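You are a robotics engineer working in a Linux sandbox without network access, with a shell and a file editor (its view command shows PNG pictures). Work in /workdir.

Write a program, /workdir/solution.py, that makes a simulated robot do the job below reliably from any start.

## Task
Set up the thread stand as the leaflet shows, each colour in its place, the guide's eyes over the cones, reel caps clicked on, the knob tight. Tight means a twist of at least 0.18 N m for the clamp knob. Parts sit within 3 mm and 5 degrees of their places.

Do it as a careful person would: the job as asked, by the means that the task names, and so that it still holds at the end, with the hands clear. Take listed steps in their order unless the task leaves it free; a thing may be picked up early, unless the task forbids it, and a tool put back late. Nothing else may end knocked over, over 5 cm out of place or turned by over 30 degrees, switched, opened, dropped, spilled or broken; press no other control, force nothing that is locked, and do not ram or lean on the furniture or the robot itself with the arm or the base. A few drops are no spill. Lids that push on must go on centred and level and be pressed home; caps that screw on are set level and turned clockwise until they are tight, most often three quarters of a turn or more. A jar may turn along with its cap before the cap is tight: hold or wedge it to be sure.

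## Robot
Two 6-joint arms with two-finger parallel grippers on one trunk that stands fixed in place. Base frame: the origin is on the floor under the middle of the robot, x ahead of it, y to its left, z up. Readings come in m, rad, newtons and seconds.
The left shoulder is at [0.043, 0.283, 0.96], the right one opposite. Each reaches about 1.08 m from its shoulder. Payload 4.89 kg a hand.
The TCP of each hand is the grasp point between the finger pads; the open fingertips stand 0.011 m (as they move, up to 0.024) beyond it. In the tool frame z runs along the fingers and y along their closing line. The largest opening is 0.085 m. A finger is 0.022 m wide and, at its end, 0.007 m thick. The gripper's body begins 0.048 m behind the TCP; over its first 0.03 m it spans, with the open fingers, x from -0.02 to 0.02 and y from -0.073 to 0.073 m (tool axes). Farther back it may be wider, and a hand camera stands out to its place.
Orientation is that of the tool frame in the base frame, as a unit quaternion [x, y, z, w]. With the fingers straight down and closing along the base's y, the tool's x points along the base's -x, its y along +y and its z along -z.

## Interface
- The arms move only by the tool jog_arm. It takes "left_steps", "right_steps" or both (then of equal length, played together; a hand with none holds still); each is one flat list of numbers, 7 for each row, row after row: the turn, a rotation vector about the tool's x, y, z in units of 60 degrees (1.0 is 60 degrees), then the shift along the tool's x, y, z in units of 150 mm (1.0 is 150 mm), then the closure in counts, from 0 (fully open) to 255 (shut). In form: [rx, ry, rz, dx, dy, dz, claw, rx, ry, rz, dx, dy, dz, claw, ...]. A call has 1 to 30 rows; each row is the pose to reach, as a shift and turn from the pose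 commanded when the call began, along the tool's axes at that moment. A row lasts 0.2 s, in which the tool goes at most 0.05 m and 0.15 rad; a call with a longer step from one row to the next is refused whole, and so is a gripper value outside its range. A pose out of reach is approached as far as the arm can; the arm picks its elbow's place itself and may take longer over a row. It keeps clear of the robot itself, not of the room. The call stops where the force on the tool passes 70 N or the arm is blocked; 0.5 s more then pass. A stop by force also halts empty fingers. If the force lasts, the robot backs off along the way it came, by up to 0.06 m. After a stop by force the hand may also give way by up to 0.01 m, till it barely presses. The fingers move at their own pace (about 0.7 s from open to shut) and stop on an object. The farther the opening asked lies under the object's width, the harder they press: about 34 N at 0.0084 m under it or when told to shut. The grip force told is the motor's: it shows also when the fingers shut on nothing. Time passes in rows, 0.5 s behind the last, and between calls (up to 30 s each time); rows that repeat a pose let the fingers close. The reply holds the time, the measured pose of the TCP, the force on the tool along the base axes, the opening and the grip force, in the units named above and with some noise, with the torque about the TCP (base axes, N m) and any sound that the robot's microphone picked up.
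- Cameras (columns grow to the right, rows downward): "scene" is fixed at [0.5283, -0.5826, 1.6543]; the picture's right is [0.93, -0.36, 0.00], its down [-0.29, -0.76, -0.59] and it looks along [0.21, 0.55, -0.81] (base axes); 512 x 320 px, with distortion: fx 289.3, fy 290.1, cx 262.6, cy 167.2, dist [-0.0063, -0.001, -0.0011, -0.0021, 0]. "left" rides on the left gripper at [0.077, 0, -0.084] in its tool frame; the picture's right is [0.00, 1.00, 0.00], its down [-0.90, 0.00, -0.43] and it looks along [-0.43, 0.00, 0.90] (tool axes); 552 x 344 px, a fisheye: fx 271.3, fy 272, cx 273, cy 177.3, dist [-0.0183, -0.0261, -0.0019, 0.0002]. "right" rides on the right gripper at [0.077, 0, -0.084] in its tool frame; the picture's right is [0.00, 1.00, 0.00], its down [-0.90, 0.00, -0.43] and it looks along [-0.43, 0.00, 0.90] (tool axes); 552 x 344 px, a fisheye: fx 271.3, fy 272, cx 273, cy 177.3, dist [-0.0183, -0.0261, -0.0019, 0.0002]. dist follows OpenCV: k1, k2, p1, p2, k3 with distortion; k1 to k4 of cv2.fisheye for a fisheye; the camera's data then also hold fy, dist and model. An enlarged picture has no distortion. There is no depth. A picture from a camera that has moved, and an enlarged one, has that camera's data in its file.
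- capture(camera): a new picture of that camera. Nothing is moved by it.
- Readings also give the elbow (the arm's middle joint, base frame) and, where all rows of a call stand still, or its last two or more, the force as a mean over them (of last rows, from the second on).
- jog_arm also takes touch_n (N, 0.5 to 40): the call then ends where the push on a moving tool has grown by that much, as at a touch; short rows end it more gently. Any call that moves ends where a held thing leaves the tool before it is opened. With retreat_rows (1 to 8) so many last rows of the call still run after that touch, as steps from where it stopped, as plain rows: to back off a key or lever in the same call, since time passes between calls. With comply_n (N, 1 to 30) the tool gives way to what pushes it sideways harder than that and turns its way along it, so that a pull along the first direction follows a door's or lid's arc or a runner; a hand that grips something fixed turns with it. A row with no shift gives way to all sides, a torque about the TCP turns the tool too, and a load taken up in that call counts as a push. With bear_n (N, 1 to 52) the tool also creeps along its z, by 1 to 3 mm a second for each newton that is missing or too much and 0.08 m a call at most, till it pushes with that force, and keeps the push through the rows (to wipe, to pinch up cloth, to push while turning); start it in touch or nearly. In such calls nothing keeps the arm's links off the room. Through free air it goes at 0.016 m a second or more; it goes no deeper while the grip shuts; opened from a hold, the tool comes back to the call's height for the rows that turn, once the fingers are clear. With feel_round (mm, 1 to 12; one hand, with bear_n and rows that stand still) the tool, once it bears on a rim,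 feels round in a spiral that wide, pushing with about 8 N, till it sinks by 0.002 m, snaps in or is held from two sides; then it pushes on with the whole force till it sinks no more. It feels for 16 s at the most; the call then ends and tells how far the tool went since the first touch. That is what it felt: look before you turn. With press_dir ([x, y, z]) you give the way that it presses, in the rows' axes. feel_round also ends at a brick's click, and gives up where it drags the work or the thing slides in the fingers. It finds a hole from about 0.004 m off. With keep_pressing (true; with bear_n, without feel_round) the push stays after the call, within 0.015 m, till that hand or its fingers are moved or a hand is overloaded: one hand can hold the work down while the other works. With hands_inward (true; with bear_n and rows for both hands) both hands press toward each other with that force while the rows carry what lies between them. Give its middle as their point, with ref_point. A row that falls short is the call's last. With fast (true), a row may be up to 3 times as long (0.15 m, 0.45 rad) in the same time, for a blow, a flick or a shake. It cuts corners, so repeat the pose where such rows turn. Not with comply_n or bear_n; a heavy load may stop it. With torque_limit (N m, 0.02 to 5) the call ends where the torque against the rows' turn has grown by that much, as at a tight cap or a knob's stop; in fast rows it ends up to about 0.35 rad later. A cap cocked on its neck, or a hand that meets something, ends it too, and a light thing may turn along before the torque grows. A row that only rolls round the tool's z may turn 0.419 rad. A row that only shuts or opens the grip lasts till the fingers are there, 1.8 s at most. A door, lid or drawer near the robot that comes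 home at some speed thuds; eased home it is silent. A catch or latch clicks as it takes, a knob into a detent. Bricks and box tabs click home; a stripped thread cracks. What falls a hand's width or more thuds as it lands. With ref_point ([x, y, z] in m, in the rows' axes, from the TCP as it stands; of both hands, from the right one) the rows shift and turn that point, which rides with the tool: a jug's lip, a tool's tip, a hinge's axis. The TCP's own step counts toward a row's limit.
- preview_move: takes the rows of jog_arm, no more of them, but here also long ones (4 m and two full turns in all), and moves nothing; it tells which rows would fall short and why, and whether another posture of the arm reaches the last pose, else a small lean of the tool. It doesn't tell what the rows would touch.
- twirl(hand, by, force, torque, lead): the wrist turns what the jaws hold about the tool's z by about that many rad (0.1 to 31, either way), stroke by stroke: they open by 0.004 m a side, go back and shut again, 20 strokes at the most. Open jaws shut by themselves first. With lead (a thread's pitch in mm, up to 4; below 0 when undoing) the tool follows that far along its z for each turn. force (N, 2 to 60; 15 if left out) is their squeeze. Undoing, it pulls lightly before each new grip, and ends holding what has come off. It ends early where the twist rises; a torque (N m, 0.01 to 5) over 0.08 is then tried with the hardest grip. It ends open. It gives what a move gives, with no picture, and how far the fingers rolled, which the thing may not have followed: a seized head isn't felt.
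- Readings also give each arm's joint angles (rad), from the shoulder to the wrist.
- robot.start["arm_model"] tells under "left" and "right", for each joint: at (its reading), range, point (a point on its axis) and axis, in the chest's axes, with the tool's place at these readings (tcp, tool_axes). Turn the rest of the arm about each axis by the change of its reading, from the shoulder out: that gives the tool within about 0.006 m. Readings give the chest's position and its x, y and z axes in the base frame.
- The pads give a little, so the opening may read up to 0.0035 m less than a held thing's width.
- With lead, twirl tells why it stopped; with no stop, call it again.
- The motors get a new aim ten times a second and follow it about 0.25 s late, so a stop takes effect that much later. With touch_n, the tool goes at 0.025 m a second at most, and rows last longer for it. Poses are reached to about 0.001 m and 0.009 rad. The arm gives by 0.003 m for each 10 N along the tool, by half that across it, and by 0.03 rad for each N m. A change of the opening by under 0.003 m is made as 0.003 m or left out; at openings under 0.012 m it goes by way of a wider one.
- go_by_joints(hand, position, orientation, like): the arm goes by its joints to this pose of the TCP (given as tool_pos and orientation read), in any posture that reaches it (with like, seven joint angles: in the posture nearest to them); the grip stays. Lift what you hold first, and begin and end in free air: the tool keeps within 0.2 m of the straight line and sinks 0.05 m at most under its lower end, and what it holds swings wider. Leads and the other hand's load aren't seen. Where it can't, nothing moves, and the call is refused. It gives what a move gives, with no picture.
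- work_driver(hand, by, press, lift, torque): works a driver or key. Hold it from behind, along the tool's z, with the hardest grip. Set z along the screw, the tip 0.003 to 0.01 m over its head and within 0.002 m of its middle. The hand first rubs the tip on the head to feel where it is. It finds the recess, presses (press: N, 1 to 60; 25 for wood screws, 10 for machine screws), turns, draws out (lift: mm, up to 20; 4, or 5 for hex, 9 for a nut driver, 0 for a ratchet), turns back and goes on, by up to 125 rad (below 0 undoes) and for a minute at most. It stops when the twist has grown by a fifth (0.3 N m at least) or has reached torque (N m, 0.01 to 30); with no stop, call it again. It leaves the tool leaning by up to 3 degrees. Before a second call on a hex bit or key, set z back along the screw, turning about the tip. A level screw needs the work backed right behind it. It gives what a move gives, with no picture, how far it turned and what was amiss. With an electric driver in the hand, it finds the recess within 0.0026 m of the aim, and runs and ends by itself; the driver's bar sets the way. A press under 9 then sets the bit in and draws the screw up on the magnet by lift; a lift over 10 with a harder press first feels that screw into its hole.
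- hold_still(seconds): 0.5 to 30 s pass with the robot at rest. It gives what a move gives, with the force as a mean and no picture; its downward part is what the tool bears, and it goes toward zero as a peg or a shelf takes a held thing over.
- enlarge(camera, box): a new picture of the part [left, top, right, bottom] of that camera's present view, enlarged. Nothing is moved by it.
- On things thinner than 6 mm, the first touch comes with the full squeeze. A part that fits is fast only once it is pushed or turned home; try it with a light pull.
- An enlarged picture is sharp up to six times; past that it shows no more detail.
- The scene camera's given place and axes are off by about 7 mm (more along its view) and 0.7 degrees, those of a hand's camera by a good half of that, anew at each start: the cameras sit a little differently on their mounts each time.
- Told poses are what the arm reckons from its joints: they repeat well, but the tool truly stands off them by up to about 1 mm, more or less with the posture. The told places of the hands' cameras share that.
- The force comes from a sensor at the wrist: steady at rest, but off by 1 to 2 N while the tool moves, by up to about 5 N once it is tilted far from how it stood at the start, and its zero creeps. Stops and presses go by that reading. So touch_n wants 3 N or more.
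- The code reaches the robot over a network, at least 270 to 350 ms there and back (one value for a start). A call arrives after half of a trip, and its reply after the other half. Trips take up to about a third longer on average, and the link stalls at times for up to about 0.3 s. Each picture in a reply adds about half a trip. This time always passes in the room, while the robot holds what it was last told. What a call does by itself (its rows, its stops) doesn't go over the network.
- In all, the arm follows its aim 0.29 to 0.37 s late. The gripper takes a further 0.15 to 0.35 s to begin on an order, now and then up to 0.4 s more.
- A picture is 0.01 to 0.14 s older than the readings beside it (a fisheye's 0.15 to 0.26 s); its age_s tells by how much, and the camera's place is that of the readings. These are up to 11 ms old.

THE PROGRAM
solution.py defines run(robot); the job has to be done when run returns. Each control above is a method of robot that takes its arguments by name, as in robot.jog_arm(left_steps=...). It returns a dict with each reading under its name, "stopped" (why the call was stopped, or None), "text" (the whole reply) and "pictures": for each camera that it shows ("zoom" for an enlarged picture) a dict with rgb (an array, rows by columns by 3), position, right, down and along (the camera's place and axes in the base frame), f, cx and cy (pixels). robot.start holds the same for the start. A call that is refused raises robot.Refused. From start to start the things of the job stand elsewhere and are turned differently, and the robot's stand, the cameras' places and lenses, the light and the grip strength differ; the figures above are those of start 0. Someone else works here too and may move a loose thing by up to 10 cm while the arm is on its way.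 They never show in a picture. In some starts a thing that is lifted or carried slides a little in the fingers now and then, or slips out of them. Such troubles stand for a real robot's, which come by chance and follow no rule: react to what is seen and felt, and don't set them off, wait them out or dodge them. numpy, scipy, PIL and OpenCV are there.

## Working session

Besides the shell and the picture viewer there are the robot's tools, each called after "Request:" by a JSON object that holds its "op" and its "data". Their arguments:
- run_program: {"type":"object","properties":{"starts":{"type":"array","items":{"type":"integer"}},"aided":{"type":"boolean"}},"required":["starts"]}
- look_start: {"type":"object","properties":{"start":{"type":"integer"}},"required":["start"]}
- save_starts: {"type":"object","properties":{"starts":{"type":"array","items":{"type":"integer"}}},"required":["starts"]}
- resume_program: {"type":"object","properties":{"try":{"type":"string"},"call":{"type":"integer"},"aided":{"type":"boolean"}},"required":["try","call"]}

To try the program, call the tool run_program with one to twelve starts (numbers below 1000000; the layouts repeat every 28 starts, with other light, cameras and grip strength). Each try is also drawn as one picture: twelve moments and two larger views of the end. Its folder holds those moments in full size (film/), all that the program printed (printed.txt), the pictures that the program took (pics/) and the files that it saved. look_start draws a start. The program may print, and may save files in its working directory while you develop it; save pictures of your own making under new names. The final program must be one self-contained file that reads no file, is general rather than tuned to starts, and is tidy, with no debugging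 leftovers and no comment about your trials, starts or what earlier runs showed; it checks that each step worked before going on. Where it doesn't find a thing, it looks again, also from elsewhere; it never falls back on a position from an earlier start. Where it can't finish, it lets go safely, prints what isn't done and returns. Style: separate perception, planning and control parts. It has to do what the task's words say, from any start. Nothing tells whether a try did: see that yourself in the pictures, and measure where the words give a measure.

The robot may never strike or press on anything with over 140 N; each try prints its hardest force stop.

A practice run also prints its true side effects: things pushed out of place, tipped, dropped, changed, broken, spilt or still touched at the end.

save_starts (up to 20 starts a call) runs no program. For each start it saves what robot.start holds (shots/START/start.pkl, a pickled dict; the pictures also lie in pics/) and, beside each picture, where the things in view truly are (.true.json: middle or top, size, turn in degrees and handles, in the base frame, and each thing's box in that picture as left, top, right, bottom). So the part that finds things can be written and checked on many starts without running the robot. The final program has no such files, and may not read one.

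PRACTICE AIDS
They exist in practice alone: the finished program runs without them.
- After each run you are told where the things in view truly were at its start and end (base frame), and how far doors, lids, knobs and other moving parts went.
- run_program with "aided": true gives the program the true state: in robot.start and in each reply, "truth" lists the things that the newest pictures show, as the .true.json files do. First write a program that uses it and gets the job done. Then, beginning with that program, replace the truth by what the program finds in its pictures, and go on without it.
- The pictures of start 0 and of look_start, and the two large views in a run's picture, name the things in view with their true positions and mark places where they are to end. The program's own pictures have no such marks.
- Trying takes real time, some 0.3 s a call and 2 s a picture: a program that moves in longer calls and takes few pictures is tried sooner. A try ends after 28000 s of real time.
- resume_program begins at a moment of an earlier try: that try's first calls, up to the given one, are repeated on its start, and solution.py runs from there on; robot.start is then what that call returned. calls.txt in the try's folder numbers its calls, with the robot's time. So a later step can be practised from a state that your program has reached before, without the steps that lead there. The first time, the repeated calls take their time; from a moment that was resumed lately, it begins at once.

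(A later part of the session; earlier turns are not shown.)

```bash
cd /workdir && cat dev/d_control.py && sed -n 1,260p dev/e_job.py
```

```text
# ======================================================================================
# Control
# ======================================================================================

WIDE, MEDIUM = (103, 0, 443, 340), (143, 0, 403, 260)  # parts of a hand camera's picture


class Arm:
    """One arm with its gripper and camera. Rows count from the commanded pose, so that is kept track of."""

    def __init__(self, robot, hand):
        self.robot, self.hand = robot, hand
        self.reply = robot.start
        self.aim = self.tool
        self.claw = 0
        self.mount = np.zeros(6)
        self.held = None

    def reading(self, name):
        return np.array(self.reply[f"{self.hand}_{name}"], float)

    @property
    def tool(self):
        return Pose(self.reading("tool_pos"), Rotation.from_quat(self.reading("orientation")).as_matrix())

    @property
    def opening(self):
        return float(self.reading("opening"))

    @property
    def load(self):
        """The held thing where it is now."""
        return Thing(self.held.kind, self.tool * self.held.pose)

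    @property
    def body(self):
        return Body(self.hand, max(self.opening, WIDEST * (1 - self.claw / 255)), self.held)

    def set_opening(self, opening):
        """Takes effect with the next rows."""
        self.claw = float(np.clip(255 * (1 - opening / WIDEST), 0, 255))

    def rows(self, poses):
        steps = []
        for pose in poses:
            step = self.aim.inverse() * pose
            steps += [*turn_vector(step.R) / (60 * DEG), *step.p / 0.15, self.claw]
        return {f"{self.hand}_steps": [float(value) for value in steps]}

    def take_reply(self, reply, asked, free):
        """Notes a reply. In free air the aim is drawn toward the measured pose, so that it cannot drift."""
        self.reply = reply
        error = asked.inverse() * self.tool
        astray = np.linalg.norm(error.p) > 0.002 or np.linalg.norm(turn_vector(error.R)) > 0.015
        share = 1.0 if reply["stopped"] or (free and astray) else 0.15 * free
        self.aim = asked * Pose(share * error.p, turn(share * turn_vector(error.R)))

    def follow(self, poses, free=True, **options):
        """Goes through the poses, a row each; tells why the arm stopped, if it did."""
        rows, last = [], self.aim
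        for pose in poses:
            rows += glide(last, pose, 0.049)
            last = pose
        while rows:
            turned = [np.linalg.norm(turn_vector(self.aim.R.T @ row.R)) > 2.9 for row in rows[:28]]
            count = turned.index(True) if any(turned) else len(turned)
            part, rows = rows[:count], rows[count:]
            self.take_reply(self.robot.jog_arm(**self.rows(part), **options), part[-1], free)
            note("  jog", self.hand, len(part), {k: v for k, v in options.items() if k != "press_dir"}, (self.reply["stopped"] or "")[:110], "t", self.reply.get("t"), "p", self.tool.p, "off", 1000 * (self.tool.p - part[-1].p), "F", self.reading("contact_force"), "M", self.reading("moment"), "open %.4f" % self.opening, [l for l in self.reply["text"].splitlines() if l.startswith("heard")])  # DEV
            if self.reply["stopped"]:
                return self.reply["stopped"]
        return None

    def move(self, poses):
        """Goes along a way through free air and comes to rest."""
        stopped = self.follow(poses + poses[-1:])
        if stopped:
            raise Setback(f"the {self.hand} arm was stopped: {stopped}")

    def grip(self, opening):
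        """Opens or shuts the fingers where the hand stands."""
        self.set_opening(opening)
        self.follow([self.aim], free=False)

    def feel_along(self, poses, force):
        """Goes along a straight way till something is touched; tells whether it was."""
        start, way = self.aim, poses[-1].p - self.aim.p
        if not self.follow(poses, free=False, touch_n=force):
            return False
        if "measured" not in self.reply["stopped"]:
            self.aim = Pose(start.p + way * (way @ (self.tool.p - start.p)) / (way @ way), self.aim.R)
        return True

    def approach(self, goal):
        """Goes straight to the goal, where nothing should be in the way."""
        if self.feel_along(glide(self.aim, goal, 0.005), 4.5):
            raise Setback(f"the {self.hand} hand touched something on its way")

    def bear_down(self, force, spiral):
        """Pushes down with that force and feels round for the way in."""
        down = [float(value) for value in self.aim.R.T @ -UP]
        self.follow([self.aim] * 4, free=False, bear_n=force, feel_round=spiral, press_dir=down)
        self.aim = self.tool

    def swing(self, axis, angle, pace, **options):
        """Turns the hand about an upright axis; tells why it stopped, if it did."""
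        count = int(np.ceil(abs(angle) / pace))
        rows = [self.aim.nudged([0, 0, 0, 0, 0, angle * (i + 1) / count], Pose(axis)) for i in range(count)]
        return self.follow(rows, free=False, **options)

    def twist(self, axis):
        """The torque on the tool about an upright axis."""
        return self.reading("moment")[2] + np.cross(self.tool.p - axis, self.reading("contact_force"))[2]

    def wrench(self, axis, angle, torque):
        """Shuts the fingers and turns by `angle` at most, in steps; tells whether `torque` was met at rest."""
        self.follow([self.aim] * 3, free=False)
        unloaded, way, left = self.twist(axis), np.sign(angle), abs(angle)
        self.grip(0)
        while True:
            met = way * (unloaded - self.twist(axis))
            note("wrench left %.1f met %.3f az %.1f" % (left / DEG, met, azimuth_of(self.tool) / DEG))  # DEV
            if met >= torque or left <= 0:
                return met >= torque
            step = min((2.0 if met < 0.04 else 0.8) * DEG, left)
            self.follow([self.aim.nudged([0, 0, 0, 0, 0, way * step], Pose(axis))] * 3, free=False)
            left -= step

    def rise(self, height, pace=0.015):
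        self.move([within_reach(self.hand, pose) for pose in glide(self.aim, self.aim.raised(height), pace)])

    def heard(self, sound):
        return any(sound in line for line in self.reply["text"].splitlines() if line.startswith("heard"))

    def look(self, box=WIDE, past_load=False):
        picture = self.robot.enlarge(camera=self.hand, box=list(box))["pictures"]["zoom"]
        view = View(picture, self.tool, self.opening, self.mount, self.held if past_load else None)
        keep_view(self, view)  # DEV
        return view


# ======================================================================================
# The job
# ======================================================================================

OVER_PARTS, OVER_MAST = 0.135, 0.25  # heights over the table that clear the loose parts, and the mast
ATTEMPTS, MOST_MOVES = 7, 6
SEATED = 0.003  # a part that stops no higher than this over its seat is home
TIGHT = 0.28  # N m
MOST_TURNS = 11
# Sets of views of the table: the camera's place (y toward the hand's own side), azimuth and lean in degrees.
LOOKOUTS = [[((0.56, 0.14, 1.25), 0, 14), ((0.56, 0.42, 1.25), 0, 14)],
            [((0.72, 0.52, 1.22), -65, 4), ((0.66, 0.08, 1.22), 35, 0)],
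            [((0.68, 0.32, 1.20), -20, 20), ((0.50, 0.25, 1.20), 10, -5)]]


class Job:
    """What is known of the table, and the steps that change it."""

    def __init__(self, robot):
        self.arms = {hand: Arm(robot, hand) for hand in HANDS}
        self.busy = None
        self.things, self.mounted = [], []
        self.top = None
        self.plan = None
        self.wary = True
        JOB.append(self)  # DEV

    def one(self, kind):
        return next((thing for thing in self.things if thing.kind == kind), None)

    @property
    def loose(self):
        return [thing for thing in self.things if thing.kind != "base" and thing not in self.mounted]

    @property
    def holding(self):
        return next((arm for arm in self.arms.values() if arm.held), None)

    # ---- Getting about

    def travel(self, arm, goal, headroom=OVER_MAST):
        arm.move(plan_route(arm.body, arm.aim, goal, self.things, headroom))

    def park(self, arm):
        self.travel(arm, Pose([0.42, SIDE[arm.hand] * 0.5, 1.12], tool_axes(0, 0)))

    def engage(self, hand):
        """Gives that arm, after the other one has got out of its way."""
        if self.busy not in (None, hand):
            self.park(self.arms[self.busy])
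        self.busy = hand
        return self.arms[hand]

    # ---- Looking

    def overview(self, lookouts):
        views = []
        for hand in sorted(HANDS[::-1], key=lambda hand: hand != self.busy):
            arm = self.engage(hand)
            for place, azimuth, lean in lookouts:
                axes = tool_axes(SIDE[hand] * azimuth * DEG, lean * DEG)
                goal = Pose(np.array(place) * [1, SIDE[hand], 1] - axes @ CAMERA_PLACE, axes)
                if arm.held:
                    goal = goal.raised(max(TABLE_HEIGHT + OVER_MAST + arm.body.depth(goal) - goal.p[2], 0))
                else:
                    arm.set_opening(WIDEST)
                self.travel(arm, within_reach(hand, goal))
                views.append(arm.look(past_load=True))
        return views

    def close_views(self, base):
        views = []
        for hand in sorted(HANDS, key=lambda hand: hand != self.busy):
            arm = self.engage(hand)
            for distance in (0.34, 0.38, 0.42, 0.46):
                goal = within_reach(hand, viewpoint(base.pose.p, distance, -SIDE[hand] * 85 * DEG, 10 * DEG))
                if arm.body.room(goal, skin_of(self.things)) > 0.04:
                    break
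            self.travel(arm, goal)
            views.append(arm.look(MEDIUM))
        return views

    def survey(self):
        """Calibrates the cameras on the base, finds the kit and reads the leaflet; gives the places in order."""
        mounts = [arm.mount for arm in self.arms.values()]
        for lookouts in [LOOKOUTS[0]] + LOOKOUTS:
            for mount in mounts:
                mount[:] = 0
            views = self.overview(lookouts)
            self.top = table_top(views)
            base = find_base(views, self.top)
            if not base or calibrate(base, views, mounts) < 0.7:
                continue
            self.things = [base]
            self.take_stock(views)
            support = calibrate(base, views + self.close_views(base), mounts, self.things[1:])
            say("calibrated %.2f" % support, base.pose.p, "%.1f" % (base.pose.yaw / DEG), mm(mounts[0]), mm(mounts[1]))  # DEV
            if support > 0.78:
                break
        else:
            raise Setback("the base could not be made out")
        for lookouts in LOOKOUTS[1:] + [None]:
            self.take_stock(views)
            leaflet = self.one("leaflet")
            cones = leaflet and read_colours(leaflet, views, CONE_COLOURS, CONE_DRAWINGS)
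            reels = leaflet and read_colours(leaflet, views, REEL_COLOURS, REEL_DRAWINGS)
            if cones and reels and not self.missing():
                return assembly_places(cones, reels)
            say("survey again:", self.missing(), cones, reels)  # DEV
            if lookouts:
                views = views[-4:] * bool(self.missing()) + self.overview(lookouts)
        raise Setback(f"not made out: {', '.join(self.missing()) or 'the colours on the leaflet'}")

    def missing(self):
        """The kinds of which fewer are accounted for than the kit has."""
        known = [thing.kind for thing in self.things] + [arm.held.kind for arm in self.arms.values() if arm.held]
        return [kind for kind, count in EXPECTED.items() for _ in range(count - known.count(kind))]

    def examine(self, kind, trace):
        """Takes a close look at a patch that may be a part of that kind, however it lies; tells whether it is."""
        arm = self.engage("left" if trace.p[1] > 0 else "right")
        arm.set_opening(WIDEST)
        views = []
        for tool in vantage_points(arm.hand, trace.p, self.things):
            self.travel(arm, tool, OVER_PARTS)
            views.append(arm.look())
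        fit = locate_fallen(kind, trace, views, self.things)
        thing = Thing(kind, fit.pose)
        say("   examined", kind, "sup %.2f" % fit.support, fit.pose.p, "tilt %.0f" % (fit.pose.tilt / DEG))  # DEV
        if fit.support > 0.58 and not overlaps(thing, self.things):
            self.things.append(thing)
        return thing in self.things

    def take_stock(self, views, closely=False):
        """Keeps the loose things that are still where they were, and looks for the others.

        Parts that may have fallen over are told from afar by their colour alone and then looked at `closely`.
        """
        for thing in self.loose:
            fit = locate_loose(thing, views, self.things)
            if fit.support > least_support(thing.kind):
                thing.pose = fit.pose
            elif fit.count > 20:
                self.things.remove(thing)
        for kind in dict.fromkeys(self.missing()):
            if kind == "mast" and self.one("block"):
                fit = locate_mast(self.one("block").pose.raised(MAST_IN_BLOCK), views, self.things)
                self.things += [Thing(kind, fit.pose)] * int(fit.support > least_support(kind))
            elif kind != "mast" and not (closely and kind in FALLEN):
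                self.things += find(kind, self.missing().count(kind), views, self.things, self.top)
        for kind in [kind for kind in self.missing() if closely and kind in FALLEN]:
            any(self.examine(kind, trace) for trace in traces(kind, views, self.things, self.top)[:3])
        for t in self.things: note("   ", t.kind, t.pose.p, "%.0f" % (t.pose.yaw / DEG))  # DEV

    def look_round(self, wanted):
        """Looks over the table anew, from other places too as long as something is not found."""
        for lookouts in LOOKOUTS:
            views = self.overview(lookouts)
            base = self.one("base")
            fit = locate_loose(base, views, self.things)
            if fit.support < 0.7:
                found = find_base(views, self.top, base, self.mounted)
                fit = locate_loose(found, views, []) if found else fit
            self.move_base(fit.pose)
            self.take_stock(views, closely=not self.holding)
            say("   looked round: base %.2f" % fit.support, "missing", self.missing())  # DEV
            if fit.support > 0.45 and not set(self.missing()) - {"block", "leaflet"}:
                return
        if wanted in self.missing() and not any(thing.kind == wanted for thing in self.loose):
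            raise Failure(f"the {wanted} is not to be found")

    def move_base(self, pose):
        base = self.one("base")
        shift = pose * base.pose.inverse()
        for thing in [base] + self.mounted:
            thing.pose = shift * thing.pose

    def track(self, kind, view, hiding=()):
        """Brings the pose of a host up to date."""
        host = self.one(kind)
        yaws = np.arange(-7, 8) * DEG if kind == "guide" else (0.0,)
        fit = fit_pose(host, [view], self.things + list(hiding), HOST_SPREADS[kind], 0.005, yaws)
        note("track", kind, show(fit, host.pose))  # DEV
        if fit.count < 20:
            return
        if fit.support < 0.5:
            raise Setback(f"the {kind} is not where it was")
        if kind == "base":
            self.move_base(fit.pose)
        else:
            host.pose = fit.pose

    def watch(self, view, place, hiding=()):
        """Objects if something has turned up near where the hand is going."""
        area = strangers(view, self.things + list(hiding), place, self.top)
        if area: note("strangers", area * 1e6)  # DEV
        if self.wary and area > 0.0004:
            raise Setback("something has been moved")

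    # ---- Taking a part

    def refit(self, part, view):
        fit = locate_loose(part, [view], self.things)
        note("refit", part.kind, show(fit, part.pose))  # DEV
        if part.toppled and fit.count < 60:
            return
        if fit.support < least_support(part.kind) - 0.1 * part.toppled:
            self.things.remove(part)
            raise Setback(f"the {part.kind} is not where it was")
        turned = abs(wrap(fit.pose.yaw - part.pose.yaw)) > 1
        part.pose = fit.pose
        if turned:
            raise Setback(f"the {part.kind} stands the other way round")

    def take(self, plan):
        arm, part = self.engage(plan.hand), plan.part
        arm.set_opening(plan.grip.to_take)
        grasp = part.pose * plan.take
        lowest = grasp.p[2] - arm.body.depth(grasp)
        over, high = part.skin()[:, 2].max() + 0.02 - lowest, TABLE_HEIGHT + OVER_PARTS - lowest
        self.travel(arm, within_reach(arm.hand, grasp.raised(max(over, high))), OVER_PARTS)
        view = arm.look()
        self.refit(part, view)
        self.watch(view, part.middle)
        if high > over + 0.02:
            arm.move(glide(arm.aim, within_reach(arm.hand, (part.pose * plan.take).raised(over)), 0.02))
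            self.refit(part, arm.look(MEDIUM))
        grasp = part.pose * plan.take
        arm.move(glide(arm.aim, within_reach(arm.hand, grasp.raised(over - 0.012))))
        arm.approach(grasp)
        arm.grip(0)
        if not -0.004 < arm.opening - plan.grip.width < 0.003:
            arm.grip(plan.grip.to_take)
            raise Setback(f"the fingers did not close on the {part.kind}")
        in_hand = arm.tool.inverse() * part.pose
        arm.held = Thing(part.kind, in_hand.shifted([0, -in_hand.apply(plan.grip.point)[1], 0]))
        self.things.remove(part)
        self.plan = plan
        seat = plan.place.pose(self.things)
        on_host = np.linalg.norm((part.pose.p - seat.p)[:2]) < 0.01
        arm.rise(max(LIFT * (0.5 + 0.5 * (part.kind == "mast")),
                     on_host * (seat.p[2] + plan.place.rise + 0.01 - part.pose.p[2])), 0.01)

    # ---- Putting it in its place

    def still_holds(self, arm):
        if arm.held and arm.opening < self.plan.grip.width - 0.005:
            arm.held = None
        return arm.held is not None

    def sight(self, arm, place, height_known=False):
        """Looks at the part in the fingers and at its host; gives the tool's pose that seats the part."""
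        if not self.still_holds(arm):
            raise Setback(f"the {place.kind} has slipped from the fingers")
        view = arm.look()
        fit = locate_held(arm.held, view, self.things, height_known)
        note("held", place.kind, show(fit, arm.load.pose), "in tool", mm(view.tool.local(fit.pose.p) - arm.held.pose.p))  # DEV
        if fit.support > 0.45:
```

```bash
cd /workdir && sed -n 260,520p dev/e_job.py && cat dev/x_debug.py dev/x_exp3.py
```

```text
        if fit.support > 0.45:
            arm.held.pose = view.tool.inverse() * fit.pose
        if place.host:
            self.track(place.host, view, [arm.load])
        seat, yaw = place.pose(self.things).p, arm.load.pose.yaw
        self.watch(view, seat, [arm.load])
        if place.host and place.kind in PERIODS:
            yaw += wrap(self.one("base").pose.yaw - yaw, PERIODS[place.kind])
        return Pose(seat, yaw_turn(yaw)) * arm.held.pose.inverse()

    def lower(self, arm, goal, top, bottom, marks, force=5.0):
        """Lowers the part from `top` toward `bottom` over its seat till it touches; gives the height reached."""
        arm.feel_along([goal.raised(height) for height in descent(top, bottom, marks)], force)
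        return arm.tool.p[2] - goal.p[2]

    def enter(self, arm, place, goal, bottom):
        """Sets the part onto its host, trying beside the aim where it meets the rim; gives the height reached."""
        top, bite = place.rise + 0.004, BITES.get(place.kind, 0.006)
        for tries, shift in enumerate([np.zeros(3)] + search_pattern()):
            aim = goal.shifted(shift)
            arm.move([aim.raised(top)])
            height = self.lower(arm, aim, top, bottom, (place.rise, bottom + 0.006))
            note("enter", tries, mm(shift), "height", mm(height))  # DEV
            if not place.host or height < place.rise - bite:
                self.tries = tries  # DEV
                return goal, height
            arm.move([Pose([*arm.aim.p[:2], goal.p[2] + max(top, height + 0.004)], arm.aim.R)])
            if tries == 0:
                arm.held.pose = arm.tool.inverse() * slide_along_sight(arm.load.pose, arm.tool, place.rise - height)
                arm.move([goal.raised(place.rise + HOVER).shifted(self.sidestep(place))])
                goal = self.sight(arm, place, height_known=True)
        raise Setback(f"the {place.kind} does not go on")

    def sidestep(self, place):
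        """The guide would hide the mast, so it is looked at from beside it."""
        return -0.035 * self.one("base").pose.R[:, 1] * (place.host == "mast")

    def press_home(self, arm, place, goal, height):
        """Brings a part that is on its host the rest of the way down."""
        if place.kind == "cap":
            for force in (15, 24, 32):
                arm.bear_down(force, 4)
                if arm.heard("snap"):
                    return
            raise Setback("the cap does not click on")
        for _ in range(3):
            if height < SEATED + self.plan.drop:
                return
            if place.kind == "guide":
                arm.bear_down(7, 3)
                height = arm.tool.p[2] - goal.p[2]
            else:
                arm.aim = arm.tool
                eased = Pose([*arm.aim.p[:2], goal.p[2]], arm.aim.R)
                height = self.lower(arm, eased, height, self.plan.drop or -0.006, (0,), 8.0)
            note("press", mm(height))  # DEV
        if height > place.rise - 0.015 and place.kind == "mast":
            raise Setback("the mast does not go down")

    def let_go(self, arm, pose):
        """Leaves the part, which should now be at that pose, and lifts the hand clear of it."""
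        part = Thing(arm.held.kind, pose)
        arm.grip(self.plan.grip.to_leave)
        arm.aim, arm.held = arm.tool, None
        self.things.append(part)
        arm.rise(max(part.skin()[:, 2].max() + 0.02 - (arm.aim.p[2] - arm.body.depth(arm.aim)), 0.02))
        return part

    def put(self, arm):
        """Sets the held part down as planned; gives it, and whether it was felt to reach its seat."""
        plan, place = self.plan, self.plan.place
        hover = (place.pose(self.things) * plan.put).raised(place.rise + HOVER)
        self.travel(arm, hover.shifted(self.sidestep(place)), OVER_PARTS)
        goal = self.sight(arm, place)
        goal, height = self.enter(arm, place, goal, plan.drop or -0.007)
        first = height  # DEV
        if place.host and place.kind != "knob":
            self.press_home(arm, place, goal, height)
        self.info = "%s %s%d tries %d h %.1f>%.1f" % (place.kind, arm.hand[0], round(np.arcsin(-plan.take.R[2, 0]) / DEG), self.tries, 1000 * first, 1000 * (arm.tool.p[2] - goal.p[2]))  # DEV
        felt_home = arm.tool.p[2] - goal.p[2] < SEATED
        return self.let_go(arm, goal * arm.held.pose), felt_home

    def turn_over(self, arm):
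        """Sets a part that had toppled down in its new way, and looks how it has settled."""
        goal = self.plan.place.seat * self.plan.put
        self.travel(arm, goal.raised(HOVER), OVER_PARTS)
        self.lower(arm, goal, HOVER, -0.002, (0,), 4.0)
        part = self.let_go(arm, arm.load.pose)
        self.things.remove(part)
        heading = np.arctan2(part.pose.R[1, 2], part.pose.R[0, 2])
        if not self.examine(part.kind, Pose(part.pose.apply(FALLEN[part.kind][1] * UP), yaw_turn(heading))):
            raise Setback(f"the {part.kind} has not stayed where it was set down")

    def check(self, arm, part, place, felt_home):
        """Looks whether the part sits in its place; where it does not, notes where it is stuck."""
        view = arm.look()
        self.track("base", view)
        seat = Pose(place.pose(self.things).p, part.pose.R)
        fit = locate_seated(Thing(part.kind, seat), place.rise, view, [t for t in self.things if t is not part])
        off = seat.inverse() * fit.pose
        say(self.info, "| sup %.2f" % fit.support, mm(off.p), "tilt %.1f yaw %.1f" % (off.tilt / DEG, off.yaw / DEG))  # DEV
        highest = 0.01 if part.kind in ("knob", "mast") else SEATED + 0.002 * felt_home
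        if (fit.support < least_support(part.kind) or np.linalg.norm(off.p[:2]) > 0.004 or off.p[2] > highest
                or off.tilt > 5 * DEG):
            part.pose = fit.pose
            raise Setback(f"the {part.kind} does not sit in its place")
        part.pose = fit.pose if part.kind == "guide" else place.pose(self.things)
        self.mounted.append(part)

    def fit_part(self, place):
        """One try at a step of the leaflet; the part may have to be stood up or brought nearer first."""
        for _ in range(MOST_MOVES):
            if not self.holding:
                plan = plan_step(place, self.loose, self.things, self.top)
                if not plan:
                    raise Setback(f"there is no way to bring the {place.kind} to its place")
                note("==", place.kind, plan.hand, "cost %.1f" % plan.cost, plan.grip, plan.drop, plan.place.host)  # DEV
                self.take(plan)
            elif not self.plan.turning:
                self.plan = replan_put(self.plan, self.holding.held, place, self.things, self.top)
            arm = self.engage(self.plan.hand)
            if self.plan.turning:
                self.turn_over(arm)
                continue
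            part, felt_home = self.put(arm)
            if self.plan.place is place:
                return self.check(arm, part, place, felt_home)
            say("staged", self.info)  # DEV
        raise Setback(f"the {place.kind} could not be brought to its place")

    # ---- The knob

    def inspect_knob(self, arm):
        """Looks at the top of the mast; gives the knob's height over the guide and the guide's turn on the base."""
        view, knob = arm.look(), self.one("knob")
        self.track("base", view)
        self.track("guide", view)
        seat = Pose(self.one("guide").pose.apply(GUIDE_TOP * UP))
        fit = locate_seated(Thing("knob", seat), 0.01, view, [t for t in self.things if t is not knob])
        note("knob", show(fit, seat))  # DEV
        if fit.support < least_support("knob"):
            self.mounted.remove(knob)
            raise Setback("the knob is not on the mast")
        knob.pose = Pose([*(seat.p + fit.pose.p)[:2] / 2, seat.p[2]])
        return fit.pose.p[2] - seat.p[2], wrap(self.one("guide").pose.yaw - self.one("base").pose.yaw)

    def go_to_knob(self, place):
        """Brings the open hand over the knob; gives the arm and the strokes that it can make there."""
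        if self.one("knob") not in self.mounted:
            self.fit_part(place)
        strokes = plan_strokes(self.one("knob"), self.things)
        if not strokes:
            raise Setback("there is no way to turn the knob")
        arm = self.engage(strokes.hand)
        arm.set_opening(KNOB_GRIP.to_take)
        self.travel(arm, (Pose(self.one("knob").pose.p) * strokes.tool).raised(LIFT), OVER_PARTS)
        return arm, strokes

    def straddle_knob(self, arm, strokes):
        """Lowers the open fingers round the knob; gives its axis and the tool's pose."""
        axis = self.one("knob").pose.p
        start = Pose(axis) * strokes.tool
        arm.move([start.raised(0.026)])
        arm.approach(start)
        return axis, start

    def tighten(self, place):
        """Screws the knob down stroke by stroke; once it binds, it is wrenched tight."""
        arm, strokes = self.go_to_knob(place)
        binding = self.inspect_knob(arm)[0] < 0.0015
        axis, start = self.straddle_knob(arm, strokes)
        turned = 0.0
        while not (binding and arm.wrench(axis, -20 * DEG, TIGHT)):
            if not binding:
                arm.grip(0)
            if abs(arm.opening - KNOB_GRIP.width) > 0.004 or turned > MOST_TURNS * 2 * np.pi:
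                arm.grip(KNOB_GRIP.to_take)
                raise Setback("the knob does not get tight")
            binding = not binding and bool(arm.swing(axis, -strokes.sweep, 0.13, torque_limit=0.6 * TIGHT))
            swept = wrap(azimuth_of(start) - azimuth_of(arm.tool))
            turned += swept
            note("stroke %.0f" % (swept / DEG), binding)  # DEV
            arm.grip(KNOB_GRIP.width + 0.012)
            arm.swing(axis, swept, 0.135)
            arm.follow([start])
        say("tight after %.2f turns" % (turned / 2 / np.pi))  # DEV
        arm.grip(KNOB_GRIP.to_take)
        arm.rise(LIFT)

    def straighten(self, place):
        """Tightening turns the guide as far as the mast has play; the mast is turned back, with little torque."""
        arm, strokes = self.go_to_knob(place)
        for _ in range(4):
            height, askew = self.inspect_knob(arm)
            say("knob height %.1f, guide askew %.1f" % (1000 * height, askew / DEG))  # DEV
            if height > 0.003:
                raise Setback("the knob is not down on the guide")
            if abs(askew) < 1.5 * DEG:
                return
            axis, start = self.straddle_knob(arm, strokes)
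            arm.wrench(axis, -askew, 0.25 * TIGHT)
            arm.grip(KNOB_GRIP.to_take)
            arm.move([start.raised(LIFT)])
        if abs(self.inspect_knob(arm)[1]) > 4 * DEG:
            raise Setback("the guide stands askew")

    # ---- The whole

    def persist(self, action, place):
        """Does a step; after a setback it frees the hand, looks over the table and tries again."""
        for attempt in range(ATTEMPTS):
            self.wary = attempt == 0
            try:
                if attempt:
                    self.back_off()
                    self.look_round(place.kind)
                return action(place)
            except Setback as setback:
                print(f"{place.kind}: {setback}")
                note("SETBACK", setback)  # DEV
        raise Failure(f"the {place.kind} could not be fitted")

    def back_off(self):
        arm = self.arms[self.busy]
        self.still_holds(arm)
        arm.aim = arm.tool
        arm.follow([within_reach(arm.hand, pose) for pose in glide(arm.aim, arm.aim.raised(LIFT), 0.01)])

    def withdraw(self):
        """Sets down what a hand still holds, and takes the hands away."""
        for arm in sorted(self.arms.values(), key=lambda arm: arm.hand != self.busy):
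            if self.still_holds(arm) and self.plan.turning:
                self.turn_over(self.engage(arm.hand))
            elif arm.held:
                self.wary = False
                self.plan = replan_put(self.plan, arm.held, None, self.things, self.top)
                self.put(self.engage(arm.hand))
        if self.busy:
            self.park(self.arms[self.busy])


def run(robot):
    job = Job(robot)
    to_do = ["find the kit"]
    try:
        places = job.survey()
        steps = [(f"fit the {place.kind}", job.fit_part, place) for place in places]
        steps += [("tighten the knob", job.tighten, places[-1]), ("straighten the guide", job.straighten, places[-1])]
        to_do = [name for name, _, _ in steps]
        for _, action, place in steps:
            job.persist(action, place)
            to_do.pop(0)
    except (Setback, Failure, robot.Refused) as reason:
        print(f"Stopped: {reason}. Not done: {', '.join(to_do)}.")
    try:
        job.withdraw()
    except (Setback, robot.Refused) as reason:
        print(f"The hands could not be taken away: {reason}.")
    if not to_do:
        print("The thread stand is set up.")


import pickle, time
np.set_printoptions(precision=4, suppress=True, linewidth=250)
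LOG = open("log.txt", "w")
VIEWS = []
def note(*a):
    print(*a, file=LOG, flush=True)
def say(*a):
    print(*a); note(*a)
def keep_view(arm, view):
    VIEWS.append(dict(hand=arm.hand, tool=(view.tool.p, view.tool.R), opening=view.opening, mount=arm.mount.copy(), told=view.told.p,
                      held=arm.held and (arm.held.kind, arm.held.pose.p, arm.held.pose.R),
                      things=[(t.kind, t.pose.p, t.pose.R) for t in JOB[0].things]))
    note("  view", len(VIEWS) - 1, "t", arm.reply.get("t"))
    pickle.dump(VIEWS, open("views.pkl", "wb"))
JOB = []
def mm(v): return np.round(1000 * np.asarray(v), 1)
def show(fit, ref):
    d = ref.inverse() * fit.pose
    return "sup %.2f n %d shift %s turn %s" % (fit.support, fit.count, mm(fit.pose.p - ref.p), np.round(turn_vector(fit.pose.R @ ref.R.T) / DEG, 1))


def run(robot):
    """drops parts in order to see how they lie"""
    job = Job(robot); job.survey(); self = job; job.wary = False
    rng = np.random.default_rng(int(1e4 * abs(job.one("base").pose.p[0])))
    truths = []
    def tell(tag):
        r = robot.capture(camera="scene")
        T = r.get("truth") or []
        if isinstance(T, dict): T = T.get("things", T)
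        truths.append((tag, len(VIEWS), T)); pickle.dump(truths, open("truths.pkl", "wb"))
        return T
    tell("start")
    for kind in ["knob", "cap", "cushion", "holder", "cap", "green reel", "red cone", "guide", "mast"]:
        try:
            part = [t for t in job.loose(kind) if not getattr(t, "dropped", 0)][0]
            far = [t for t in job.things if t is not part]
            plan = None
            for spot in free_spots(Thing("red cone", part.pose), job.things if kind == "mast" else far, job.top, 6):
                plan = plan_transfer(part, Place(kind, None, Pose(spot.seat.p, yaw_turn(part.pose.yaw))), job.things)
                if plan: break
            job.take(plan); arm = job.holding
            h = rng.uniform(0.06, 0.16)
            goal = (plan.place.seat * plan.put).raised(h)
            job.travel(arm, goal, OVER_PARTS)
            lean = rng.choice([-1, 1]) * rng.uniform(25, 45) * DEG
            g2 = goal * Pose(R=turn([0, lean, 0]))
            if not Posture(arm.hand, g2).holds(0.01): g2 = goal * Pose(R=turn([0, -lean, 0]))
            arm.move([g2]); arm.look()
            arm.grip(WIDEST); arm.held = None; arm.follow([arm.aim] * 8)
            note("dropped", kind, h, lean / DEG, goal.p)
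            arm.rise(0.05)
            T = tell(kind)
        except (Setback, AttributeError, IndexError) as e:
            say(kind, e); job.back_off()
            if job.holding: job.holding.grip(WIDEST); job.holding.held = None
    for lookouts in LOOKOUTS:
        job.overview(lookouts); tell("overview")
    T = tell("end")
    for t in T:
        if t.get("tilt", 0) < 8 or t["centre"][2] < 0.7: continue
        c = np.array(t["centre"]); hand = "left" if c[1] > 0 else "right"
        arm = job.engage(hand)
        for az, d in ((0, 0.24), (SIDE[hand] * -70, 0.24), (SIDE[hand] * 30, 0.19)):
            try:
                job.travel(arm, within_reach(hand, viewpoint(c, d, az * DEG, 10 * DEG)), OVER_PARTS)
                arm.look(); note("close", t["name"], len(VIEWS) - 1)
            except Setback as e:
                note(e)
    tell("last")
```

```bash
cd /workdir && sed -n 1,300p dev/b_perception.py
```

```text
# ======================================================================================
# Perception
# ======================================================================================

TABLE_HEIGHT = 0.74
WOOD = np.float32([0.62, 0.472, 0.35])  # the table's colour, which sets the white balance
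COLOURS = {  # spans of hue (degrees), saturation and value
    "wood": ((15, 38), (0.28, 0.65), (0.2, 9)), "tan": ((31, 44), (0.28, 0.58), (0.42, 9)),
    "teal": ((160, 200), (0.25, 1), (0.2, 9)), "pink": ((315, 346), (0.26, 1), (0.3, 9)),
    "red": ((347, 372), (0.5, 1), (0.2, 9)), "yellow": ((40, 62), (0.58, 1), (0.3, 9)),
    "blue": ((208, 242), (0.42, 1), (0.2, 9)), "green": ((100, 156), (0.22, 1), (0.12, 9)),
    "purple": ((250, 302), (0.22, 1), (0.12, 9)),
    "white": ((0, 360), (0, 0.2), (0.47, 9)), "black": ((0, 360), (0, 0.27), (0, 0.42)),
}


class View:
    """An enlarged (pinhole) picture from a hand's camera."""

    def __init__(self, picture, tool, opening, mount, load=None):
        axes = np.column_stack([picture[key] for key in ("right", "down", "along")])
        u, _, vt = np.linalg.svd(axes)
        self.told = Pose(picture["position"], u @ vt)
        self.tool, self.opening, self.mount, self.load = tool, opening, mount, load
        self.f, self.centre = picture["f"], np.array([picture["cx"], picture["cy"]])
        self.rgb = np.asarray(picture["rgb"], np.float32) / 255
        self.size = np.array(self.rgb.shape[1::-1])
        self._slopes, self._colours, self._hand_mask = {}, None, (None, None)

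    @property
    def camera(self):
        """Where the camera truly is: the told pose, corrected by the error of its mount."""
        return self.told * Pose(self.mount[:3], turn(self.mount[3:]))

    def project(self, points, camera=None):
        local = (camera or self.camera).local(points)
        return self.f * local[..., :2] / np.maximum(local[..., 2:], 1e-3) + self.centre

    def contains(self, pixels, margin):
        return ((pixels >= margin) & (pixels < self.size - margin)).all(axis=-1)

    def pixel_size(self, point):
        return max(self.camera.local(point)[2], 0.03) / self.f

    def sample(self, image, pixels):
        """Values of an image at pixels (rows by columns by 2); zero outside of it."""
        pixels = np.clip(pixels, -9, 9999).astype(np.float32)
        return cv2.remap(image, pixels[..., 0], pixels[..., 1], cv2.INTER_LINEAR)

    def slopes(self, blur):
        """Colour gradients along the columns and along the rows."""
        if blur not in self._slopes:
            lab = cv2.cvtColor(self.rgb, cv2.COLOR_RGB2Lab) * np.float32([1, 1.5, 1.5])
            lab = cv2.GaussianBlur(lab, (0, 0), blur)
            self._slopes[blur] = [cv2.Sobel(lab, -1, *order, scale=blur / 8) for order in ((1, 0), (0, 1))]
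        return self._slopes[blur]

    def edge_strength(self, pixels, normals, blur):
        """Colour change across an edge; pixels is points by trials by 2, normals points by 2."""
        across = sum(self.sample(slope, pixels) * normals[:, i, None, None].astype(np.float32)
                     for i, slope in enumerate(self.slopes(blur)))
        return np.linalg.norm(across, axis=-1)

    def colour(self, name):
        """1 where the picture shows that colour."""
        if self._colours is None:
            rgb = cv2.GaussianBlur(self.rgb, (0, 0), 0.8)
            hue, saturation, value = cv2.split(cv2.cvtColor(rgb, cv2.COLOR_RGB2HSV))
            wooden = (hue > 10) & (hue < 45) & (saturation > 0.25) & (value > 0.2)
            if wooden.mean() > 0.04:
                rgb = rgb * (WOOD / np.median(rgb[wooden], axis=0))
            self._colours = cv2.split(cv2.cvtColor(rgb, cv2.COLOR_RGB2HSV))
        hue, saturation, value = self._colours
        hues, saturations, values = COLOURS[name]
        return np.float32(((hue - hues[0]) % 360 <= hues[1] - hues[0])
                          & (saturation >= saturations[0]) & (saturation <= saturations[1])
                          & (value >= values[0]) & (value <= values[1]))

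    def blank_out(self, mask, points):
        """Clears the mask where the convex hull of the points shows."""
        points = points[self.camera.local(points)[:, 2] > 0.002]
        if len(points) > 2:
            pixels = np.clip(self.project(points), -20000, 20000)
            cv2.fillConvexPoly(mask, cv2.convexHull(pixels.astype(np.int32)), 0)

    def open_to_view(self):
        """1 where the robot's own hand, and the load that is to be overlooked, are not in the way."""
        key = self.mount.tobytes()
        if self._hand_mask[0] != key:
            margin = 0.0015 if self.mount.any() else 0.007
            mask = np.ones(self.rgb.shape[:2], np.uint8)
            for brick in finger_bricks(self.opening) + [PALM]:
                self.blank_out(mask, self.tool.apply(brick.corners(margin)))
            if self.load:
                self.blank_out(mask, (self.tool * self.load.pose).apply(BOUNDS[self.load.kind].corners(0.005)))
            self._hand_mask = (key, mask.astype(np.float32))
        return self._hand_mask[1]

    def unexplained(self, things, margin):
        """1 where neither the hand nor, within so many pixels, one of the things shows."""
        mask = np.uint8(self.open_to_view())
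        for thing in things:
            for solid in SHAPES[thing.kind]:
                self.blank_out(mask, thing.pose.apply(solid.skin()))
        return np.float32(cv2.erode(mask, np.ones((2 * margin + 1, 2 * margin + 1))))

    def sees(self, points, things):
        """Which points are in the picture and hidden neither by the hand nor by the things."""
        camera = self.camera
        pixels = self.project(points, camera)
        seen = self.contains(pixels, 5) & (self.sample(self.open_to_view(), pixels[None])[0] > 0.99)
        if seen.any():
            reach = np.r_[np.arange(0.0015, 0.03, 0.0015), np.arange(0.03, 0.26, 0.004)]
            rays = points[seen, None] + reach[:, None] * unit(camera.p - points[seen])[:, None]
            free = np.ones(len(rays), bool)
            for thing in things:
                radius = np.linalg.norm(BOUNDS[thing.kind].half)
                if np.linalg.norm(rays[::3, ::6] - thing.middle, axis=-1).min() < radius + 0.04:
                    free &= thing.distance(rays, within=0.0).min(axis=1) > -0.0004
            seen[seen] = free
        return seen


class EdgeSet:
    """Points on the edges of one body, in its own frame, as one view shows them."""

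    def __init__(self, view, points, directions):
        self.view, self.points, self.directions = view, points, directions
        self.targets = self.normals = self.found = None

    @classmethod
    def of_thing(cls, view, thing, others=()):
        points, directions = thing.edges(view.camera.p)
        seen = view.sees(thing.pose.apply(points), [thing, *others])
        return cls(view, points[seen], directions[seen])

    @classmethod
    def of_fingers(cls, view):
        lines = [line(*(np.array(edge) * [1, side, 1]), 0.0007) for edge in FINGER_EDGES for side in (1, -1)]
        points, directions = (np.vstack(part) for part in zip(*lines))
        seen = view.contains(view.project(view.tool.apply(points)), 16)
        return cls(view, points[seen], directions[seen])

    def __len__(self):
        return len(self.points)

    def projected(self, pose):
        camera = self.view.camera
        pixels = self.view.project(pose.apply(self.points), camera)
        along = unit(self.view.project(pose.apply(self.points + 1e-4 * self.directions), camera) - pixels)
        return pixels, np.c_[along[:, 1], -along[:, 0]]

    def match(self, pose, reach):
        """Finds the edge nearest to each point, within `reach` pixels across it."""
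        pixels, normals = self.projected(pose)
        step = 0.5
        across = np.arange(-reach - step, reach + 1.5 * step, step)
        trials = pixels[:, None] + across[:, None] * normals[:, None]
        along = np.c_[-normals[:, 1], normals[:, 0]][:, None]
        strength = np.mean([self.view.edge_strength(trials + s * along, normals, 1.0)
                            for s in (-1.5, 0, 1.5)], axis=0)
        middle, before, after = strength[:, 1:-1], strength[:, :-2], strength[:, 2:]
        merit = np.where((middle >= before) & (middle > after), np.sqrt(middle), 0)
        best = (merit * np.exp(-0.5 * (across[1:-1] / (0.7 * reach)) ** 2)).argmax(axis=1)
        rows = np.arange(len(best))
        a, b, c = before[rows, best], middle[rows, best], after[rows, best]
        offset = across[best + 1] + step * np.clip(0.5 * (a - c) / np.minimum(a - 2 * b + c, -1e-6), -1, 1)
        self.targets, self.normals = pixels + offset[:, None] * normals, normals
        self.found = np.where(merit[rows, best] > 0, np.clip((b - 0.7) / 1.5, 0, 1), 0)

    def misfit(self, pose):
        return ((self.view.project(pose.apply(self.points)) - self.targets) * self.normals).sum(axis=1)


def least_squares(misfit, weights, start, spread, scale):
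    """Robust Gauss-Newton with a prior of the given spread round zero."""
    x = start.copy()
    free = np.flatnonzero(spread)
    prior = np.diag(spread[free] ** -2.0)
    residual = misfit(x)
    slopes = np.column_stack([(misfit(x + 1e-5 * np.eye(len(x))[i]) - residual) / 1e-5 for i in free])
    for _ in range(6):
        weighted = slopes * (weights / (1 + (residual / scale) ** 2) ** 2)[:, None]
        normal = weighted.T @ slopes + prior
        step = -np.linalg.solve(normal, weighted.T @ residual + prior @ x[free])
        x[free] += step
        residual = residual + slopes @ step
    return x


@dataclass
class Fit:
    """A fitted pose, the share of its edge points that the pictures bear out, and how many were in view."""
    pose: Pose
    support: float = 0.0
    count: int = 0


def coarse_search(edge_sets, pose, frame, reach, yaws):
    """The shift in the frame's xy plane and the turn about its z that put most edge points on edges."""
    pixel = min(e.view.pixel_size(pose.p) for e in edge_sets)
    step = max(1.5 * pixel, reach / 16)
    axis = np.arange(-np.ceil(reach / step), np.ceil(reach / step) + 1) * step
    shifts = np.array([(x, y, 0) for x in axis for y in axis]) @ frame.R.T
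    best = (-1.0, pose)
    for yaw in yaws:
        turned = pose.nudged([0, 0, 0, 0, 0, yaw], frame)
        score = np.zeros(len(shifts))
        for edges in edge_sets:
            view, some = edges.view, slice(None, None, 1 + len(edges) // 130)
            blur = float(np.clip(np.round(0.6 * step / view.pixel_size(pose.p)), 1, 4))
            trials = view.project(turned.apply(edges.points[some])[:, None] + shifts)
            strength = view.edge_strength(trials, edges.projected(turned)[1][some], blur)
            score += (strength / (strength + 2.5)).mean(axis=0) * len(edges)
        score *= 1 - 0.04 * (np.linalg.norm(shifts, axis=1) / reach) ** 2 - 0.04 * (yaw / (max(yaws) or 1)) ** 2
        if score.max() > best[0]:
            best = (score.max(), turned.shifted(shifts[score.argmax()]))
    return best[1]


def fit_pose(thing, views, others, spread, reach=0.0, yaws=(0.0,), frame=None, squash=0.0):
    """Fits a thing's edges to the views.

    `spread` is the prior for its shifts along and turns about the axes of `frame` (0: fixed), by default a
    level one at its foot; `squash` that for the share by which it is narrower along the frame's z.
    With `reach`, a coarse search over that far and over `yaws` comes first.
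    """
    def edges_at(pose):
        trial = Thing(thing.kind, pose)
        sets = [EdgeSet.of_thing(view, trial, [t for t in others if t is not thing]) for view in views]
        return [edges for edges in sets if len(edges) >= 6]

    start, spread, frame = thing.pose, np.append(spread, squash), frame or Pose(thing.pose.p)
    edge_sets = edges_at(start)
    if reach and edge_sets:
        start = coarse_search(edge_sets, start, frame, reach, yaws)
        edge_sets = edges_at(start)
    if not edge_sets:
        return Fit(start)
    change, across = np.zeros(7), frame.R[:, 2] @ start.R

    def shown(x):
        return start.nudged(x[:6], frame) * Pose(R=np.eye(3) - x[6] * np.outer(across, across))

    def misfit(x):
        return np.concatenate([edges.misfit(shown(x)) for edges in edge_sets])

    for pixels in (7, 4, 3, 2.5):
        for edges in edge_sets:
            edges.match(shown(change), pixels)
        found = np.concatenate([edges.found for edges in edge_sets])
        change = least_squares(misfit, found, change, spread, 0.6 * pixels)
    return Fit(start.nudged(change[:6], frame), (found * (np.abs(misfit(change)) < 1.5)).mean(), len(found))


def base_in_view(base, view, others=()):
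    """Where one view alone puts the base, even if the camera's mount is not known yet."""
    return fit_pose(base, [view], others, [0.01] * 5 + [0.03], 0.022, np.arange(-2, 3) * 1.5 * DEG)


def calibrate(base, views, mounts, others=()):
    """Fits the base's pose and the errors of the cameras' mounts together; gives the support.

    The base, seen from afar, tells how each camera is turned; the open fingertips tell where it sits.
    """
    start = base.pose
    spread = np.r_[0.02, 0.02, 0.0006, 0, 0, 0.1, np.tile([0.005] * 3 + [0.007] * 3, len(mounts))]
    x = np.concatenate([np.zeros(6), *mounts])

    def misfit(values):
        for i, mount in enumerate(mounts):
            mount[:] = values[6 + 6 * i:12 + 6 * i]
        base.pose = start.nudged(values[:6], Pose(start.p))
        return np.concatenate([edges.misfit(base.pose) for edges in outlines]
                              + [edges.misfit(edges.view.tool) for edges in fingers])

    def adjust(scale):
        found = np.concatenate([edges.found for edges in outlines + fingers])
        values = least_squares(misfit, found, x, spread, scale)
        return values, (found * (np.abs(misfit(values)) < 1.5)).mean()

    outlines, fingers = [], []
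    for view in views:
        fit = base_in_view(base, view)
        edges = EdgeSet.of_thing(view, Thing("base", fit.pose), others)
        if fit.support > 0.4 and len(edges) > 30:
            edges.match(fit.pose, 2.5)
            outlines.append(edges)
    if len(outlines) < 2:
        return 0.0
    for scale in (30, 10, 3):
        x, support = adjust(scale)
    outlines = [edges for edges in (EdgeSet.of_thing(view, base, others) for view in views) if len(edges) > 30]
    for pixels in (24, 12, 6, 3, 2):
        fingers = [EdgeSet.of_fingers(view) for view in views]
        for edges in fingers:
            edges.match(edges.view.tool, pixels)
        for edges in outlines:
```

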